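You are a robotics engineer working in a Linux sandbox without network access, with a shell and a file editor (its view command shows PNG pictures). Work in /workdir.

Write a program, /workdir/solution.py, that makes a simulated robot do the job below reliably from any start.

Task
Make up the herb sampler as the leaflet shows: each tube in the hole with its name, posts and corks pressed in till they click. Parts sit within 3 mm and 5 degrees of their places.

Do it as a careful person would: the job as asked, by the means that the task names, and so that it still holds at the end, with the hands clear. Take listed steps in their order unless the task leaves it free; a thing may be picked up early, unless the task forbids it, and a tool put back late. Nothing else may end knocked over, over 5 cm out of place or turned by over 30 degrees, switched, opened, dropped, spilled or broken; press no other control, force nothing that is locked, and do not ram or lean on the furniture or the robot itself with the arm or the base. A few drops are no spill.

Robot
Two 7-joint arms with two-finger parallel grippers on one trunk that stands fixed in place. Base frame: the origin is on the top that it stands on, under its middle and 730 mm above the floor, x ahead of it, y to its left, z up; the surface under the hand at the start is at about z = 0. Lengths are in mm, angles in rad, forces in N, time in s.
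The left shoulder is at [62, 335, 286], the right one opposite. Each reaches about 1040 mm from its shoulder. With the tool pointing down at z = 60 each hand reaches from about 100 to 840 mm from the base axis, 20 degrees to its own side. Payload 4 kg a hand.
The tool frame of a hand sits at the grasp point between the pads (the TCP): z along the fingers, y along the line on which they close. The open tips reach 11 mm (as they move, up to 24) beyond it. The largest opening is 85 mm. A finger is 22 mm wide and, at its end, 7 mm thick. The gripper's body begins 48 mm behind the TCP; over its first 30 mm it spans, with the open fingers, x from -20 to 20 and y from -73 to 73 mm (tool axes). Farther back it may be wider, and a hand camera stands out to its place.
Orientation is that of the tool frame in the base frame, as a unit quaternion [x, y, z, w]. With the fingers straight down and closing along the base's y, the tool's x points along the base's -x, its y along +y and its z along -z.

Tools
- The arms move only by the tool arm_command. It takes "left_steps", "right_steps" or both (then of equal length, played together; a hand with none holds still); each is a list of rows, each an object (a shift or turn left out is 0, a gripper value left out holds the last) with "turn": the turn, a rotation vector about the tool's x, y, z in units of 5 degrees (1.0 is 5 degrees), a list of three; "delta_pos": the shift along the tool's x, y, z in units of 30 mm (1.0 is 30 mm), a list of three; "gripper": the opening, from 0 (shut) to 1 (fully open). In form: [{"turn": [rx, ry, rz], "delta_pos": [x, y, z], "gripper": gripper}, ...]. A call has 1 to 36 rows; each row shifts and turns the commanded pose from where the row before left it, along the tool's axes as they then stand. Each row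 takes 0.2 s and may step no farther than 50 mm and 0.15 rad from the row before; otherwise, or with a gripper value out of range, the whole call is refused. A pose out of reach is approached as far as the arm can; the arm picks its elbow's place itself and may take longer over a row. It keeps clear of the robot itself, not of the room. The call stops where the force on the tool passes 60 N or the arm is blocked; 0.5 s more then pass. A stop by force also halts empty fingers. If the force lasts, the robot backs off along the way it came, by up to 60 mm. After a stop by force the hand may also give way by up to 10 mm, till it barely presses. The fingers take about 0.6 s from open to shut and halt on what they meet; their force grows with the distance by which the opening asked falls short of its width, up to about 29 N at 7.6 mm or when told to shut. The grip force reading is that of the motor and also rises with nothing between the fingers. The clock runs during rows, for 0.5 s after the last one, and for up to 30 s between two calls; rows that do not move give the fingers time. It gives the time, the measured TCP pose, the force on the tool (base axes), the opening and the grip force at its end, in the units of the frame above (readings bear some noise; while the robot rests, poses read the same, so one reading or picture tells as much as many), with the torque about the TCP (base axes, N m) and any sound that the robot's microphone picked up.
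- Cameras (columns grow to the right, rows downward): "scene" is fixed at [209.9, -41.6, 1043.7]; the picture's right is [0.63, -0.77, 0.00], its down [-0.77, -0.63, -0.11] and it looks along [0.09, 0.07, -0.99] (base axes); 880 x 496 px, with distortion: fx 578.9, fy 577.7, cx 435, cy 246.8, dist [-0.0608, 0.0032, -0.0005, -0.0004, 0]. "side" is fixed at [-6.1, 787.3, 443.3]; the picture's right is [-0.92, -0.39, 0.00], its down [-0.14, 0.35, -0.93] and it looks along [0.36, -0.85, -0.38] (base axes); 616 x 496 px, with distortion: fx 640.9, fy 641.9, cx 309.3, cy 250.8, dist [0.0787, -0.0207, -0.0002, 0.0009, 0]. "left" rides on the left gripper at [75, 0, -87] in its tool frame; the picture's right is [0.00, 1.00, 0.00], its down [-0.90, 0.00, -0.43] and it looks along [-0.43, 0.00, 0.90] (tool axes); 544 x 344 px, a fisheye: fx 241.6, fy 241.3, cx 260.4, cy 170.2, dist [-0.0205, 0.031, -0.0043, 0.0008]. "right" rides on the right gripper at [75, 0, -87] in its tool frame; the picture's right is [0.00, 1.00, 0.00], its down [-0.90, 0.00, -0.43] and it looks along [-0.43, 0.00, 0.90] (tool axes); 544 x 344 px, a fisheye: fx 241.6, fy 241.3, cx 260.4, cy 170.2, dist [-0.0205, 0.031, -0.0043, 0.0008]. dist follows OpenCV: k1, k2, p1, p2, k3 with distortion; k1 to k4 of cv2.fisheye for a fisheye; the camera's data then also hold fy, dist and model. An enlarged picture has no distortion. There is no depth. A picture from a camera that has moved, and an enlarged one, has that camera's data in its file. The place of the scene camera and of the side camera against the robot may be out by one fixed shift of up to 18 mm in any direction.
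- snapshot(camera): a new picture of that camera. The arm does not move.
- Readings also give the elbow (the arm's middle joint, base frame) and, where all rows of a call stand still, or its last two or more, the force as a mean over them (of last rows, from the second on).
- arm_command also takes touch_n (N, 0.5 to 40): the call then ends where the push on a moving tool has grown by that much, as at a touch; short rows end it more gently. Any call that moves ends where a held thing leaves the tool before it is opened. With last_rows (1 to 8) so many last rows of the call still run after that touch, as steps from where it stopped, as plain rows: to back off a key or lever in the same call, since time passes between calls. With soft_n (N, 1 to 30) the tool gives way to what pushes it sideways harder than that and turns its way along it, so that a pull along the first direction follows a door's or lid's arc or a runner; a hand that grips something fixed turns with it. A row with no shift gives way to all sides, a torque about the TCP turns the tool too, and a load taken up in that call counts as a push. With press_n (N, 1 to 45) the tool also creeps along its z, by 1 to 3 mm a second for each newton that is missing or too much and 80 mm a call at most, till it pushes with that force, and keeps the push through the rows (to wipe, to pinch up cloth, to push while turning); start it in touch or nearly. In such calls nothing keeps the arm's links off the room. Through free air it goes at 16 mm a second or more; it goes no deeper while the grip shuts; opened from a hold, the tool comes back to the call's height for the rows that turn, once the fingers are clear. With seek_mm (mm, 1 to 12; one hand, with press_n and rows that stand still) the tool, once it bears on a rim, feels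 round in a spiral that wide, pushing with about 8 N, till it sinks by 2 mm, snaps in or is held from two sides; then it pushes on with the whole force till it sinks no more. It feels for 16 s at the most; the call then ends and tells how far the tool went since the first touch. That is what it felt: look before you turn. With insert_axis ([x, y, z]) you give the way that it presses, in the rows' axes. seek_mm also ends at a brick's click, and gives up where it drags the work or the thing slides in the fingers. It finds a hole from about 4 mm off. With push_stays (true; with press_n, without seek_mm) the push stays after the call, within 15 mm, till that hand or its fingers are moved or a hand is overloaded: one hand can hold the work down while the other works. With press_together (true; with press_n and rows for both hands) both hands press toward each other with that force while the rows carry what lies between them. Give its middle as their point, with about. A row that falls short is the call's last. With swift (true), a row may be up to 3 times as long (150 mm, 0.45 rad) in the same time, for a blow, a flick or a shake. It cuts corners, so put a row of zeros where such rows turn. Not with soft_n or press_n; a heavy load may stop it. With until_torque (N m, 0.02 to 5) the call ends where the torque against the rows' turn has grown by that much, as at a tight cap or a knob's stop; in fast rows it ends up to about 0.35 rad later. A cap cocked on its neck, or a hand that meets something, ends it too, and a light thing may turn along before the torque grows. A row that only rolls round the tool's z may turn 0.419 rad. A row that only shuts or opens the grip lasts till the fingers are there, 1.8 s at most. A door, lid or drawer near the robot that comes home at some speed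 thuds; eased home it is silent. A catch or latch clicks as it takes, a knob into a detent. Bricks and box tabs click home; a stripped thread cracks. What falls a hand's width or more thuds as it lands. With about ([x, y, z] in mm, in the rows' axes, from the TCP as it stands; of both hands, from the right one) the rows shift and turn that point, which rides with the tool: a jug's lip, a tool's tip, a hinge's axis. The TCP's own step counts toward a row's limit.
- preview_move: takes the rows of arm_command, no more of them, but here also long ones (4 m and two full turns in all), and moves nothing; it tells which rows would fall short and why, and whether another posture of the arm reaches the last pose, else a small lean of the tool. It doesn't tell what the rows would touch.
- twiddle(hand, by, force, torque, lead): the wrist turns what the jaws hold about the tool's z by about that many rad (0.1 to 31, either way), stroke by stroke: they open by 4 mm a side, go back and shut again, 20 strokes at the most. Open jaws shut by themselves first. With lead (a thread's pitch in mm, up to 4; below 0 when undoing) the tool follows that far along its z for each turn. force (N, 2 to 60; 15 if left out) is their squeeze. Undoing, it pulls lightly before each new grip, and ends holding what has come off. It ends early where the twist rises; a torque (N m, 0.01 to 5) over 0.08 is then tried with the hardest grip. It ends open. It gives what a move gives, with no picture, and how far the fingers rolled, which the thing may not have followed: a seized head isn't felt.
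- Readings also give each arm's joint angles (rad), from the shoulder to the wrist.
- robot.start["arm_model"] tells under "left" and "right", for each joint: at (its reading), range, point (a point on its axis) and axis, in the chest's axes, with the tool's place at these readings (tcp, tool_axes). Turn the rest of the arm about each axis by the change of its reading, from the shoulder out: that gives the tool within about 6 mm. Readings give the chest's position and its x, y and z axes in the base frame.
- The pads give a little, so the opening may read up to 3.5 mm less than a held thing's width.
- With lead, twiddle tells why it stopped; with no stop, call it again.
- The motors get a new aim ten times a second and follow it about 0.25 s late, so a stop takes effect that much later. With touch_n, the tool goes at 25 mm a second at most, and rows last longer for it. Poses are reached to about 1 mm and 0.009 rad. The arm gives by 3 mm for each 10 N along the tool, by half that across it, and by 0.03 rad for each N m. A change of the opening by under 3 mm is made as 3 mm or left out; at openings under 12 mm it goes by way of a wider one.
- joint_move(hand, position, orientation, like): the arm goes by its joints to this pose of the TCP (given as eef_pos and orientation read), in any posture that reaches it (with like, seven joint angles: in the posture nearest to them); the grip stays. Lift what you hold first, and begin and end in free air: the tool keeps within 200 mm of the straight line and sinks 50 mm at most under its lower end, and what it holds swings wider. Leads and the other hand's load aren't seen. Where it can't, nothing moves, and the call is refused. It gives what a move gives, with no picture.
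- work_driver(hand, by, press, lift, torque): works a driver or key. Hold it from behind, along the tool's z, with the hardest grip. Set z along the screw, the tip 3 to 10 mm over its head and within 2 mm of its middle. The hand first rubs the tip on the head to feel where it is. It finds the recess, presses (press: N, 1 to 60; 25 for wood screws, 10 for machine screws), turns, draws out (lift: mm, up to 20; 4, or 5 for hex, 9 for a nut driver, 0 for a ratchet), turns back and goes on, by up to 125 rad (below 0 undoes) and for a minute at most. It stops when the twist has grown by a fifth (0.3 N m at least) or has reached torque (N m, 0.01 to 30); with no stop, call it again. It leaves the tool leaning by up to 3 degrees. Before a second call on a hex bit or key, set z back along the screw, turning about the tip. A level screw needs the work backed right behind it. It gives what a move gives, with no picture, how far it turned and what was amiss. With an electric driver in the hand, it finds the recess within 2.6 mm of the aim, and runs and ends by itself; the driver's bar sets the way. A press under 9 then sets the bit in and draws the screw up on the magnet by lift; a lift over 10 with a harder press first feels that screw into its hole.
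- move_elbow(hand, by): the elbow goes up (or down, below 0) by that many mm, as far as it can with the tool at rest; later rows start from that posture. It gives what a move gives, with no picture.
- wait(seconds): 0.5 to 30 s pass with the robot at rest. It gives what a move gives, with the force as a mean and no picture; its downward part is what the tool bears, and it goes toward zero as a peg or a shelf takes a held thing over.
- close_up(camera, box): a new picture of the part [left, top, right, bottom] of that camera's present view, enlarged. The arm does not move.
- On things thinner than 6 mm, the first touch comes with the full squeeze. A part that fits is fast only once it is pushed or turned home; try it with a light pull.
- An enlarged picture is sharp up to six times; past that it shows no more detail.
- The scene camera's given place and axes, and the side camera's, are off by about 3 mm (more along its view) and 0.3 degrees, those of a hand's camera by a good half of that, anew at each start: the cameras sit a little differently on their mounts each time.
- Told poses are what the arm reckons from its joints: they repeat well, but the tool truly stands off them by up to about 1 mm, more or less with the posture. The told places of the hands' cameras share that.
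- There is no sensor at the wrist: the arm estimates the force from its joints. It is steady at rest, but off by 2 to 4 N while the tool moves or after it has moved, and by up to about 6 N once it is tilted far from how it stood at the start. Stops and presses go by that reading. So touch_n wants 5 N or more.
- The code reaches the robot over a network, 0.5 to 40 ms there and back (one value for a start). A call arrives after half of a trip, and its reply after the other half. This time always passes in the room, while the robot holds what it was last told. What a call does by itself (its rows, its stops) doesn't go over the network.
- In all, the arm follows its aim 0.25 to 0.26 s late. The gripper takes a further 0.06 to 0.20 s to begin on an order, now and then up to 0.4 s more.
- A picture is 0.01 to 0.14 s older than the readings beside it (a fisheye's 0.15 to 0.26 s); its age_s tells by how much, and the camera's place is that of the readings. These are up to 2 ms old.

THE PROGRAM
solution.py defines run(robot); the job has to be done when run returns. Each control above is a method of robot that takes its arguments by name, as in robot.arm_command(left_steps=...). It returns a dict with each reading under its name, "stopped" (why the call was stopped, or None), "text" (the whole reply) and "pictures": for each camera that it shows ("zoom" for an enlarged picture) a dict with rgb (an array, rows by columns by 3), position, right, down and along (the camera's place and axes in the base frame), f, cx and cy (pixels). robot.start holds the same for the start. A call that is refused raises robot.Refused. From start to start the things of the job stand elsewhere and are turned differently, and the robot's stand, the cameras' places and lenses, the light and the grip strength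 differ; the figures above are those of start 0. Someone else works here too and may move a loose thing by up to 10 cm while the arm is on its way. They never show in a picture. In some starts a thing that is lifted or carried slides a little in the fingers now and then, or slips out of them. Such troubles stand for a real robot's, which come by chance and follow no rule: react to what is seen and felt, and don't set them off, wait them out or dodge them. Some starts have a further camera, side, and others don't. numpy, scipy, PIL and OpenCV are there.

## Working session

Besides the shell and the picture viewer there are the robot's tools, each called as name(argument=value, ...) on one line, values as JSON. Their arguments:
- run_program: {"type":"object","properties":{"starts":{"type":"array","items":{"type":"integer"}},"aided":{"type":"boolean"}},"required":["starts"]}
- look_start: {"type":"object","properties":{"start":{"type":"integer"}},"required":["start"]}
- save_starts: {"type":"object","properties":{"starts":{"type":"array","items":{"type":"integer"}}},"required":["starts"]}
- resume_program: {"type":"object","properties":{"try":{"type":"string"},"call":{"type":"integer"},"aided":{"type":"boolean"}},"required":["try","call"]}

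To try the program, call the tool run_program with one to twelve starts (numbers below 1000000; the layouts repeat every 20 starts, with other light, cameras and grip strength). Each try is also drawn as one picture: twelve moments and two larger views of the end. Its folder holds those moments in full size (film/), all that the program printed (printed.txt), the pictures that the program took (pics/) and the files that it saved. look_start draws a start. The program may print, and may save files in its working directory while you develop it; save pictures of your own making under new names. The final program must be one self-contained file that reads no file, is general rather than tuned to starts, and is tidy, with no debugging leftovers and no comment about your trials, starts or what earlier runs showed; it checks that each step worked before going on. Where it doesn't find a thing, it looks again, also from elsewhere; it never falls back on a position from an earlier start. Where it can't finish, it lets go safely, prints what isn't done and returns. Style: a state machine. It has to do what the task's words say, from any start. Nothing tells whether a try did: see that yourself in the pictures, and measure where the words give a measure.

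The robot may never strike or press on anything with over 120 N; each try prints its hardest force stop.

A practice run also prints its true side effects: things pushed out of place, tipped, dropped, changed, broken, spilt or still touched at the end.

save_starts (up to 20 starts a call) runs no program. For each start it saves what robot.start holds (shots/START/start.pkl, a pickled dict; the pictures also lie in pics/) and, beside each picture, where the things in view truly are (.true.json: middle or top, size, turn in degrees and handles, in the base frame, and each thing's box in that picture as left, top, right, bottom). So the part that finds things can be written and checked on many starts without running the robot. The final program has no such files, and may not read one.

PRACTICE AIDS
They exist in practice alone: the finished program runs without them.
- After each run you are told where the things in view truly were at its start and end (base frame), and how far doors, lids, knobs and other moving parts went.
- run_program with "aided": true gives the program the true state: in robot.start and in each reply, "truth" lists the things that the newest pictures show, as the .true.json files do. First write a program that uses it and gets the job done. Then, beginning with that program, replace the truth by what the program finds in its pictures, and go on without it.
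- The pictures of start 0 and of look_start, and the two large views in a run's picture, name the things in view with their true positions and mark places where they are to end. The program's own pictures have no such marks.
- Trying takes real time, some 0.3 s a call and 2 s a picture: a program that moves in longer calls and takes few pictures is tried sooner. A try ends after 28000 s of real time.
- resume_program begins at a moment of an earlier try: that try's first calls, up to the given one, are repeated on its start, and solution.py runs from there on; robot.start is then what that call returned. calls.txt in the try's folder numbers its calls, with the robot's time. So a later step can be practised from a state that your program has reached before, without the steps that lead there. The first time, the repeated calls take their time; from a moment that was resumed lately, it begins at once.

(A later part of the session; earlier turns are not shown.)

View /workdir/pics/a.png

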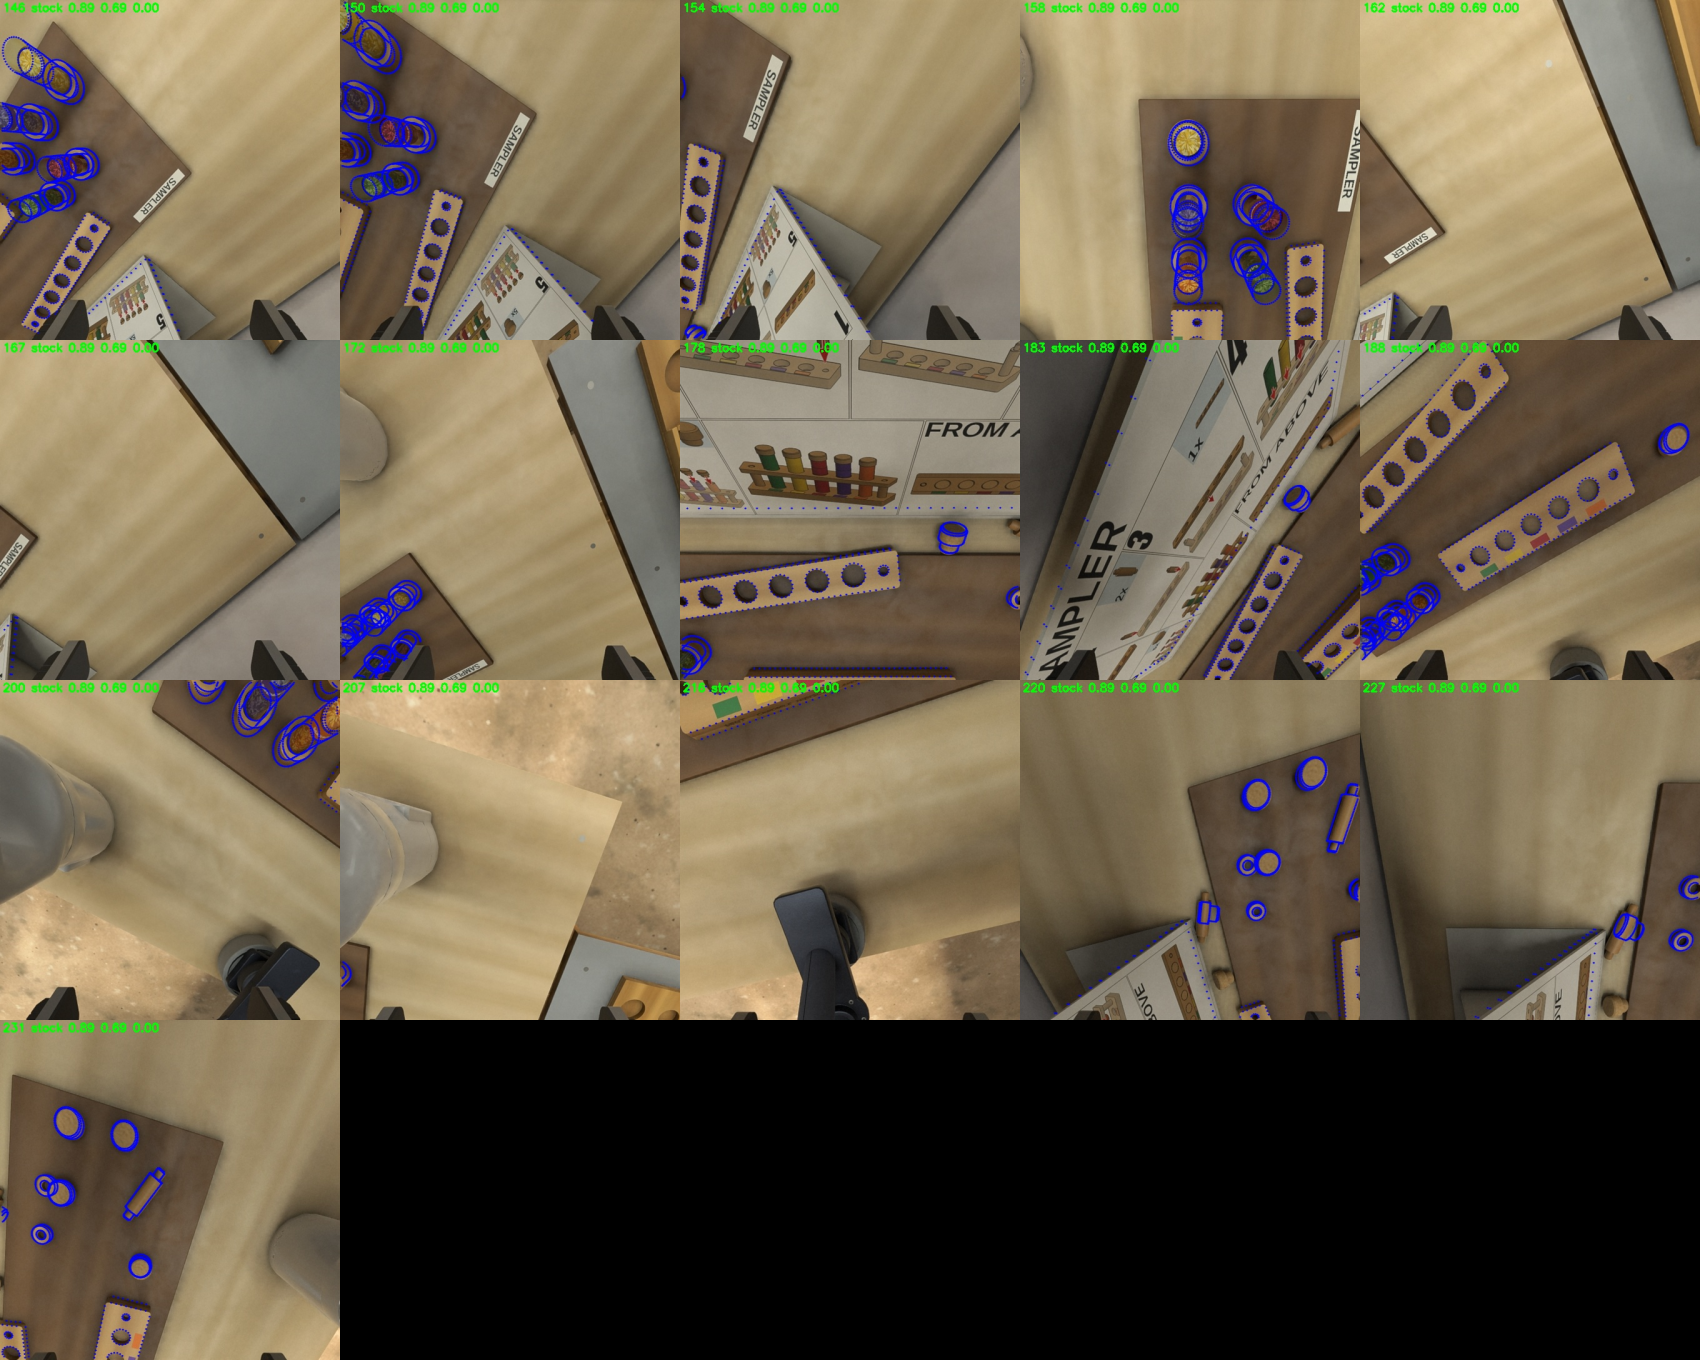

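```bash
cd /workdir && wc -l src/*.py solution.py && cmp solution.py dev/final_061.py && ls runs | tail -15 && cat dev/rp.py && cat dev/debug.py && cat dev/build.sh
```

```text
   291 src/a_geometry.py
   254 src/b_vision.py
   497 src/c_arm.py
   224 src/d_survey.py
   242 src/e_plan.py
   554 src/f_job.py
  2062 solution.py
  4124 total
059_start909
060_start927
060_start929
061_start910
061_start911
061_start912
061_start913
061_start914
061_start915
061_start916
061_start917
061_start918
061_start919
062_start911
062_start919
exec(open('/workdir/dev/dv.py').read())
SH={s.name:s for s in(BOARD,BASE,RAIL,LEAFLET,POST,CORK,TUBE,CUP,RING)}
def th(d): return d and Thing(SH[d['shape']],Pose(d['p'],d['R']),d['score'],d['hues'],d['herb'],d['top_known'],d['seat'],d['done'])
class D:
    def __init__(s,f):
        s.f=f.split('runs/')[-1]; s.d=d=pickle.load(open(f,'rb')); s.tool=Pose(*d['tool']); s._v=None
        s.room=Room(); s.room.things=[th(t) for t in d['things']]; s.room.board=th(d['board']); s.room.base=s.room.things[0]
        s.result=th(d.get('result')); s.pal={}
        for n,(w,l) in d['pal'].items(): p=Palette.__new__(Palette); p.wood,p.labels=w,l; s.pal[n]=p
    @property
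    def view(s):
        if s._v is None:
            p=dict(s.d['picture']); p['rgb']=cv2.imdecode(p['rgb'],1); s._v=View(p,Pose(),s.d['blockers']); s._v.pose=Pose(*s.d['pose'])
        return s._v
def dumps(runs,tag):
    for f in sorted(glob.glob(f'/workdir/runs/{runs}/d*_{tag}.pkl')): yield D(f)


# ======== development only
import time as _time, traceback as _tb, pickle as _pk
import builtins as _b
def print(*a):
    with open('log.txt','a') as f: _b.print(*a,file=f)
    if a and isinstance(a[0],str) and not a[0].startswith((' ','END')) and not a[0][0].isdigit(): _b.print(_N[0],' '.join(map(str,a))[:90])
np.set_printoptions(precision=2,suppress=True,linewidth=200)
def _d(t):
    if t is None: return 'None'
    a=t.pose.axis; return '%s %s tilt %.1f az %.0f sc %.2f'%(t.shape.name,t.pose.p.round(1),np.degrees(np.arccos(np.clip(a[2],-1,1))),azimuth(a if isinstance(t.shape,Turned) else t.pose.R[:,0]),t.score)
def _p(p): return '%s (%.0f,%.0f)'%(p.p.round(1),*tool_angles(p.R))
_N=[0]; _T=[0.]; _K=[0]
class _Spy:
    def __init__(s,r): s._r=r; s.start=r.start; s.Refused=r.Refused
    def __getattr__(s,n):
        f=getattr(s._r,n)
        def g(**k):
            _N[0]+=1
            try: r=f(**k)
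            except s._r.Refused as e: print('      refused',n,str(e)[:150]); raise
            _T[0]=r.get('t',_T[0])
            if n in('joint_move',): print('      ',n)
            if r.get('stopped') and 'as much as was asked' not in r['stopped']: print('      STOP',r['stopped'][:200])
            for l in r.get('text','').splitlines():
                if n not in('preview_move','snapshot','close_up') and not l.startswith(('t:','stopped','left_','right_','chest','left joints','right joints','hardest press','stops so far')) and not(n=='move_elbow' and 'out of reach' in l) and not l.startswith(('zzz',)): print('      ',l[:90])
            if 'left_elbow' in r:
                with open('arms.txt','a') as fh: _b.print(_N[0],n,len(k.get('left_steps',k.get('right_steps',[]))),*[x for h in('left','right') for q in('_eef_pos','_orientation','_elbow','_joint angles') for x in r[h+q]],file=fh)
            if 'touch_n' in k: print('       F',r['left_ft_force' if 'left_steps' in k else 'right_ft_force'])
            return r
        return g
def _shot(view,things,tag):
    im=np.ascontiguousarray(view.rgb[:,:,::-1]).copy()
    for t in things:
        P,T,w=t.outline(view.pose.p,max(1.5,t.shape.size/30)); ok=view.shows(P)
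        for u in view.project(P[ok]): cv2.circle(im,(int(u[0]*16),int(u[1]*16)),14,(255,0,0),-1,cv2.LINE_AA,4)
    _K[0]+=1; cv2.putText(im,'%d %s %s'%(_N[0],tag,' '.join('%.2f'%t.score for t in things[:3])),(4,18),0,.6,(0,255,0),2)
    cv2.imwrite('v%03d_%s.jpg'%(_K[0],tag),im)
def _ser(t): return t and dict(shape=t.shape.name,p=t.pose.p,R=t.pose.R,score=t.score,hues=t.hues,herb=t.herb,top_known=t.top_known,seat=t.seat,done=t.done)
def _dump(job,view,tag,**k):
    pal={n:(p.wood,p.labels) for n,p in job.palettes.items()}
    pic=dict(view.picture); pic['rgb']=cv2.imencode('.png',view.rgb)[1]
    _pk.dump(dict(picture=pic,pose=(view.pose.p,view.pose.R),blockers=view.blockers,things=[_ser(t) for t in job.room.things],board=_ser(job.room.board),pal=pal,arm=job.arm.name,tool=(job.arm.pose.p,job.arm.pose.R),call=_N[0],**k),open('d%03d_%s.pkl'%(_K[0],tag),'wb'))
def _wrap(cls,name,after=None,before=None):
    f=getattr(cls,name)
    def g(self,*a,**k):
        if before: before(self,*a,**k)
        try: r=f(self,*a,**k)
        except Exception as e:
            if not isinstance(e,Trouble) and 'Refused' not in type(e).__name__: print(' '+_tb.format_exc()); print('BUG',repr(e)[:80])
            raise
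        if after: after(self,r,*a,**k)
        return r
    g.__name__=name; setattr(cls,name,g)
for _n in 'set_up survey calibrate choose search approach nudge grasp straighten carry set_down insert press inspect recover finish'.split():
    if hasattr(Job,_n): _wrap(Job,_n,before=lambda s,n=_n:print('%d t%.0f c%.0f %s'%(_N[0],_T[0],_time.process_time(),n.upper())))
_V=[None]
_wrap(Arm,'look',after=lambda s,r,*a,**k:_V.__setitem__(0,r))
_wrap(Job,'take_stock',after=lambda s,r,v,*a:([print('   ',_d(t),np.sqrt(t.hues).round() if t.shape is TUBE else '') for t in s.room.things if t.shape in SEATS and t.seat is None],_shot(v,[t for t in s.room.things],'stock'),_dump(s,v,'stock',args=a)))
_wrap(Job,'calibrate',after=lambda s,r:print('    fix',[a.mount_error.p for a in s.room.arms],_d(s.room.base),_d(s.room.board)))
_wrap(Planner,'best_grasp',after=lambda s,r,*a:print('    plan',r and '%.1f %s %s open %.0f %s herb %s'%(r.cost,r.arm.name,_p(r.tool),r.opening,_d(r.thing),r.thing.herb)))
_wrap(Planner,'best_placing',after=lambda s,r,a,*_:print('    placing',r and '%.1f seat %s %s'%(r.cost,r.seat,_p(r.target@a.load.pose.inverse()))))
_wrap(Job,'recognise',after=lambda s,r,v,t:(print('    seen',_d(r),'moved',(r.pose.p-t.pose.p).round(1),np.sqrt(r.hues).round() if r.shape is TUBE else ''),_shot(v,[r],'seen'),_dump(s,v,'seen',index=s.room.things.index(t),result=_ser(r))))
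_L=[None]
_wrap(Job,'measure_load',before=lambda s:_L.__setitem__(0,s.arm.load),after=lambda s,r:(print('    load w%.1f'%s.arm.opening,(s.arm.load.pose.p-_L[0].pose.p).round(2),np.degrees(rotation_vector(s.arm.load.pose.R@_L[0].pose.R.T)).round(1),'sc %.2f'%s.arm.load.score,'KEPT' if s.arm.load is _L[0] else ''),_shot(_V[0],[s.held()],'load'),_dump(s,_V[0],'load',before=_ser(_L[0]),result=_ser(s.arm.load))))
_rs=rack_seen
def rack_seen(view,room,reach,others=(),change=Pose()):
    r=_rs(view,room,reach,others,change)
    if others: print('    rack',(r.pose.p-room.base.pose.p).round(2),'%.2f deg sc %.2f'%(r.pose.apart(room.base.pose)[1],r.score)); _shot(view,[r],'rack')
    return r
_fit=fit; _F=[None]
def fit(*a,**k): _F[0]=_fit(*a,**k); return _F[0]
_wrap(Job,'tube_mouth',after=lambda s,r,n:(print('    mouth',(r-s.room.seat(TUBE,n).world(TUBE.top*UP)).round(2),'sc %.2f'%_F[0].score),_shot(_V[0],[_F[0]],'mouth'),_dump(s,_V[0],'mouth',result=_ser(_F[0]),held=_ser(s.held()))))
_B=[None]
_wrap(Arm,'feel',before=lambda s,g,*a:_B.__setitem__(0,s.pose.p-g.p),after=lambda s,r,g,f,st:print('    feel %dN from %s to %s %s'%(f,_B[0].round(2),(s.pose.p-g.p).round(2),'TOUCH' if r else '')))
def _seat(s,r,sh,n):
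    if not _F[0]: return
    t=next((t for t in s.room.all(sh) if t.seat==n),None)
    print('    seat',n,sh.name,t and ('%.2f'%t.score,t.done,t.herb,(t.pose.p-s.room.seat(sh,n).p).round(1))); _shot(_V[0],[t or _F[0]],'seat'); _dump(s,_V[0],'seat',result=_ser(t),shape=sh.name,number=n)
_wrap(Job,'check_seat',before=lambda s,*a:_F.__setitem__(0,None),after=_seat)
MOST_TROUBLES=7
def run(robot):
    try: Job(_Spy(robot)).run()
    except Exception as e: print(' '+_tb.format_exc()); print('CRASH',repr(e)[:100])
    print('END calls',_N[0],'t',_T[0])
_wrap(Planner,'nudging',after=lambda s,r,*a:print('    dragplan',r and '%.1f %s %s %s by %s'%(r.cost,r.arm.name,_p(r.tool),_d(r.thing),r.nudge)))
#!/bin/bash
cd /workdir; if [ "$1" = final ]; then cat src/[a-z]_*.py > solution.py; else cat src/[a-z]_*.py dev/debug.py > solution.py; fi; python3 -m py_compile solution.py && (python3 -m pyflakes solution.py 2>/dev/null; wc -l solution.py)
```

```bash
cd /workdir && cat src/d_survey.py
```

```text
# ---------------------------------------------------------------- finding things

WORK_AREA = np.array([[90.0, -620.0], [620.0, 560.0]])
OVERVIEW_PIXEL = 0.5


def resting(shape, pitch, yaws=(0,), ground=BOARD_TOP):
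    """A thing at x = y = 0 as it rests on the board, in several headings."""
    return [Thing(shape, Pose((ground + shape.height(pitch)) * UP, leaning(yaw, pitch)),
                  top_known=shape is not POST) for yaw in yaws]


TEMPLATES = {
    BASE: [resting(BASE, 0, np.arange(-180, 0, 2.5))],
    RAIL: [resting(RAIL, 0, np.arange(-180, 0, 2.5))],
    TUBE: [resting(TUBE, 0)],
    POST: [resting(POST, 90, np.arange(-180, 0, 7.5))],
    CORK: [resting(CORK, 0), resting(CORK, 180), resting(CORK, 90, range(0, 360, 15)),
           resting(CORK, 68, range(0, 360, 15))]}
FALLEN = {
    RAIL: [resting(RAIL, pitch, np.arange(0, 360, 2.5), ground)
           for pitch, ground in ((3, 26), (10, 22), (17, 16))],
    TUBE: [resting(TUBE, 90, range(0, 360, 6))] + [
        resting(TUBE, pitch, range(0, 360, step), 22)
        for pitch, step in ((14, 30), (30, 15), (48, 10), (70, 8), (110, 8))]}


def overview(robot, lens):
    """Close-ups of the scene camera's view, joined into one picture that looks straight down."""
    (low, high), eye = WORK_AREA, lens.pose.p
    size = ((high - low) / OVERVIEW_PIXEL).astype(int)
    whole = View({'rgb': np.zeros((size[1], size[0], 3), np.uint8), 'position': eye, 'right': X,
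                  'down': -Y, 'along': -UP, 'f': eye[2] / OVERVIEW_PIXEL,
                  'cx': (eye[0] - low[0]) / OVERVIEW_PIXEL,
                  'cy': (high[1] - eye[1]) / OVERVIEW_PIXEL})
    corners = np.array(list(itertools.product(*WORK_AREA.T, [0])))
    grid = np.array(list(itertools.product(*np.linspace(low, high, 80).T, [0])))
    grid, tile = grid[lens.covers(grid)], lens.size / 4
    for cell in np.unique(lens.project(grid) // tile, axis=0):
        box = np.clip([cell * tile - [4, 3], (cell + 1) * tile + [4, 3]], 0, lens.size)
        part = View(robot.close_up(camera='scene', box=box.astype(int).ravel().tolist())
                    ['pictures']['zoom'])
        shared = grid[part.covers(grid)]
        gain = np.median((lens.colours(shared) + 1) / (part.colours(shared) + 1))
        warp = cv2.getPerspectiveTransform(*(view.project(corners).astype(np.float32)
                                             for view in (part, whole)))
        cv2.warpPerspective(cv2.convertScaleAbs(part.rgb, alpha=gain), warp, tuple(size),
                            whole.rgb, borderMode=cv2.BORDER_TRANSPARENT)
    return whole.picture


def tints(colours):
    """Colours without their brightness."""
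    logs = np.log(colours + 4)
    return logs - logs.mean(-1, keepdims=True)


def hue(colours):
    r, g, b = np.median(colours, axis=0)
    return np.degrees(np.arctan2(np.sqrt(3) * (g - b), 2 * r - g - b))


class Palette:
    """How one camera sees the wood of the base and the labels of its holes."""

    def __init__(self, view, base):
        def patch(x, y):
            return view.colours(base.pose.world([(x + i, y + j, BASE.top)
                                                 for i in (-8, -4, 0, 4, 8) for j in (-2, 0, 2)]))
        self.wood = tints(np.median([patch(x, -LABEL_ROW) for x in TUBE_HOLES], axis=(0, 1)))
        self.labels = np.array([hue(patch(x, LABEL_ROW)) for x in TUBE_HOLES])

    def shows_herbs(self, view, tube):
        """Whether a fallen tube is seen from its side, and what is in it has another hue than
        wood, or a much fuller one."""
        colours = tints(view.colours(tube.pose.world(TUBE.CORE)))
        fullness = colours @ self.wood / (self.wood @ self.wood)
        herbal = (fullness > 1.3) | (norm(colours - np.outer(fullness, self.wood)) > 0.1)
        return herbal.mean() > 0.5 and not tube.is_end_on(view.pose.p)

    def judged(self, view, thing):
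        """A tube with the colour of its band, or a part with a lower score if it isn't of wood."""
        if thing.shape is TUBE:
            eye = thing.pose.local(view.pose.p)
            off = wrap(hue(view.colours(thing.pose.world(TUBE.colour_spots(eye)))) - self.labels)
            side_on = min(norm(unit(eye)[:2]) / 0.3, 1) ** 4    # from above the band hardly shows
            return replace(thing, hues=side_on * np.minimum(abs(off), 40) ** 2)
        if isinstance(thing.shape, Plate):
            return thing
        rim = thing.outline(view.pose.p, 3)[0]
        off = norm(tints(view.colours(0.7 * rim + 0.3 * thing.pose.p)) - self.wood)
        return replace(thing, score=thing.score - max(np.percentile(off, 75) - 0.2, 0))


def explained(view, thing, others):
    """Whether a thing would lie in one of the others or behind it."""
    sight = thing.pose.p + np.outer(np.arange(0, 300, 1.5), unit(view.pose.p - thing.pose.p))
    *centres, radii = thing.balls().T
    return any(other.distance(sight).min() < 0 or
               (other.distance(np.transpose(centres)) < radii - 6).any()
               for other in others if norm(other.pose.p - sight).min() < other.shape.size + 60)


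def candidates(view, room, templates, area, cell, count, plausible=None):
    """Things like the templates that may rest on the board or the table in an area."""
    found = []
    for group in templates:
        hits = filter(plausible, search(view, group, *area, cell, 0.3, 40 * count))
        found += [settled(view, room, guess, 1.3 * cell) for hit in itertools.islice(hits, count)
                  for guess in grounded(view, room, hit, hit.pose.p[2] - BOARD_TOP)]
    return found


def grounded(view, room, thing, height):
    """A thing moved along the line of sight to a height over the board or the table beside it."""
    ray = thing.pose.p - view.pose.p
    high, low = (thing.at(thing.pose.moved((ground + height - thing.pose.p[2]) * ray / ray[2]))
                 for ground in (BOARD_TOP, 0))
    return [high] * bool(room.inside(high.pose.p) > -3) + [low] * bool(room.inside(low.pose.p) < -5)


def settled(view, room, thing, slack):
    """Fit a resting thing that may be off by about slack mm. One that has fallen lies flat, or
    else leans on something at any slant and height."""
    shape = thing.shape
    ways = freedoms([slack * X, slack * Y, 0.4 * UP], [min(4, 120 / shape.size) * UP])
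    if not thing.is_fallen:
        return fit([view], thing, ways, 2.2 * slack)
    pitch, turns = (90, [1.5 * X, 1.5 * Y]) if shape is TUBE else (0, [1.5 * X, Y, 0.4 * UP])
    slants = freedoms([X, Y, 3 * unit(thing.pose.p - view.pose.p)], turns @ thing.pose.R.T)
    for size, reach in ((1, 3.5), (0.5, 1.1)):
        thing = fit([view], thing, size * slack * slants, reach * slack)
    level = thing.at(Pose(thing.pose.p, leaning(azimuth(thing.lengthwise), pitch)))
    return best_of([replace(thing, score=thing.score - 0.04)] + [
        fit([view], flat, ways, 2.2 * slack)
        for flat in grounded(view, room, level, shape.height(pitch))])


def best_of(things):
    return max(things, key=lambda thing: thing.score, default=None)


def sure_of(thing, least, name):
    if not thing or thing.score < least:
        raise Trouble(f'the {name} is not in sight')
    return thing


def same_way_up(pose, earlier):
    """Both ends of a post look alike: keep the one that was its top."""
    return pose if pose.axis @ earlier.axis > 0 else pose @ Pose(R=leaning(0, 180))


def steadied(believed, seen, grip, eye):
    """A held part's pose without what a picture tells poorly: slight turns, and a change of
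    depth that would mean that it has moved sideways in the fingers rather than down."""
    turn = rotation_vector(seen.R @ believed.R.T)
    turn *= turn @ turn / (turn @ turn + np.radians(1) ** 2)
    shift, sight = seen.world(believed.local(grip)) - grip, unit(grip - eye)
    weighted = sight * [32, 32, 1]
    shift -= sight * np.clip(weighted @ shift / (weighted @ sight + 1), -2.5, 2.5)
    return Pose(grip + shift, rotation(turn)) @ Pose(-grip) @ believed


def around(point, reach):
    return point[:2] + [[-reach], [reach]]


def board_seen(view, board):
    """The board where a camera that may be out of place makes it out, in height too."""
    for reach in (24, 8, 3):
        ways = freedoms(reach * np.diag([0.4, 0.4, 0.7]), [max(0.3, reach / 24) * UP])
        board = fit([view], board, ways, reach)
    return board


def find_board(view):
    templates = [Thing(BOARD, Pose(BOARD.top * UP, leaning(yaw))) for yaw in range(50, 131, 2)]
    hits = search(view, templates, *around(WORK_AREA.mean(0), 300), 4, 0.3, 3)
    return best_of(board_seen(view, hit) for hit in hits)


def find_leaflet(view, board):
    """The leaflet, which stands leaning back behind the board."""
    templates = [Thing(LEAFLET, Pose(132 * UP, leaning(yaw, -62) @ leaning(90)))
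                 for yaw in range(-16, 17, 2)]
    hits = search(view, templates, *(board.pose.p[:2] + [[170, -260], [350, 260]]), 5, 0.1, 12)
    return best_of(fit([view], hit.at(hit.pose.moved(back * X)), freedoms([6 * X, 6 * Y], [2 * UP]),
                       14) for hit in hits for back in (-14, 0, 14, 28))


def balls_of(things):
    return np.vstack([NO_BALLS] + [thing.balls() for thing in things])


def rack_seen(view, room, reach, others=(), change=Pose()):
    """The base as a picture shows it and the rail on it, if the rack stands about where it did
    before a change. Other things may hide a part of it."""
    parts = [thing.at(change @ thing.pose) for thing in room.rack()]
    ways = freedoms([0.5 * reach * X, 0.5 * reach * Y, 0.4 * UP], [0.2 * reach * UP])
    plates = [part for part in parts if part.shape in (BASE, RAIL)]
    fits = [fit([view], plate, ways, reach,
                balls_of([part for part in parts[1:] if part is not plate] + list(others)))
            for plate in plates]
    scores = np.array([seen.score for seen in fits])
    weights = (scores >= min(scores.max(), 0.5)) * (scores + 0.01)
    offsets = [(*(seen.pose.p - plate.pose.p)[:2], wrap(azimuth(seen.pose.R[:, 0]) -
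                                                        azimuth(plate.pose.R[:, 0])))
               for seen, plate in zip(fits, plates)]
    x, y, turn = np.average(offsets, axis=0, weights=weights)
    return Thing(BASE, parts[0].pose.moved([x, y, 0], np.radians(turn) * UP), scores.max())


def find_rack(view, room, reach):
    """The base, wherever within reach mm the rack now stands."""
    top = ([rail for rail in room.all(RAIL) if rail.done] + [room.base])[0].pose
    shape = BASE if top is room.base.pose else RAIL
    templates = [Thing(shape, top.moved(-top.p * [1, 1, 0], np.radians(turn) * UP))
                 for turn in np.arange(-reach / 3, reach / 3, 2.5)]
    changes = [hit.pose @ top.inverse()
               for hit in search(view, templates, *around(top.p, reach), 2.5, 0.25, 4)]
    return best_of(rack_seen(view, room, 5, change=change) for change in [Pose()] + changes)
```

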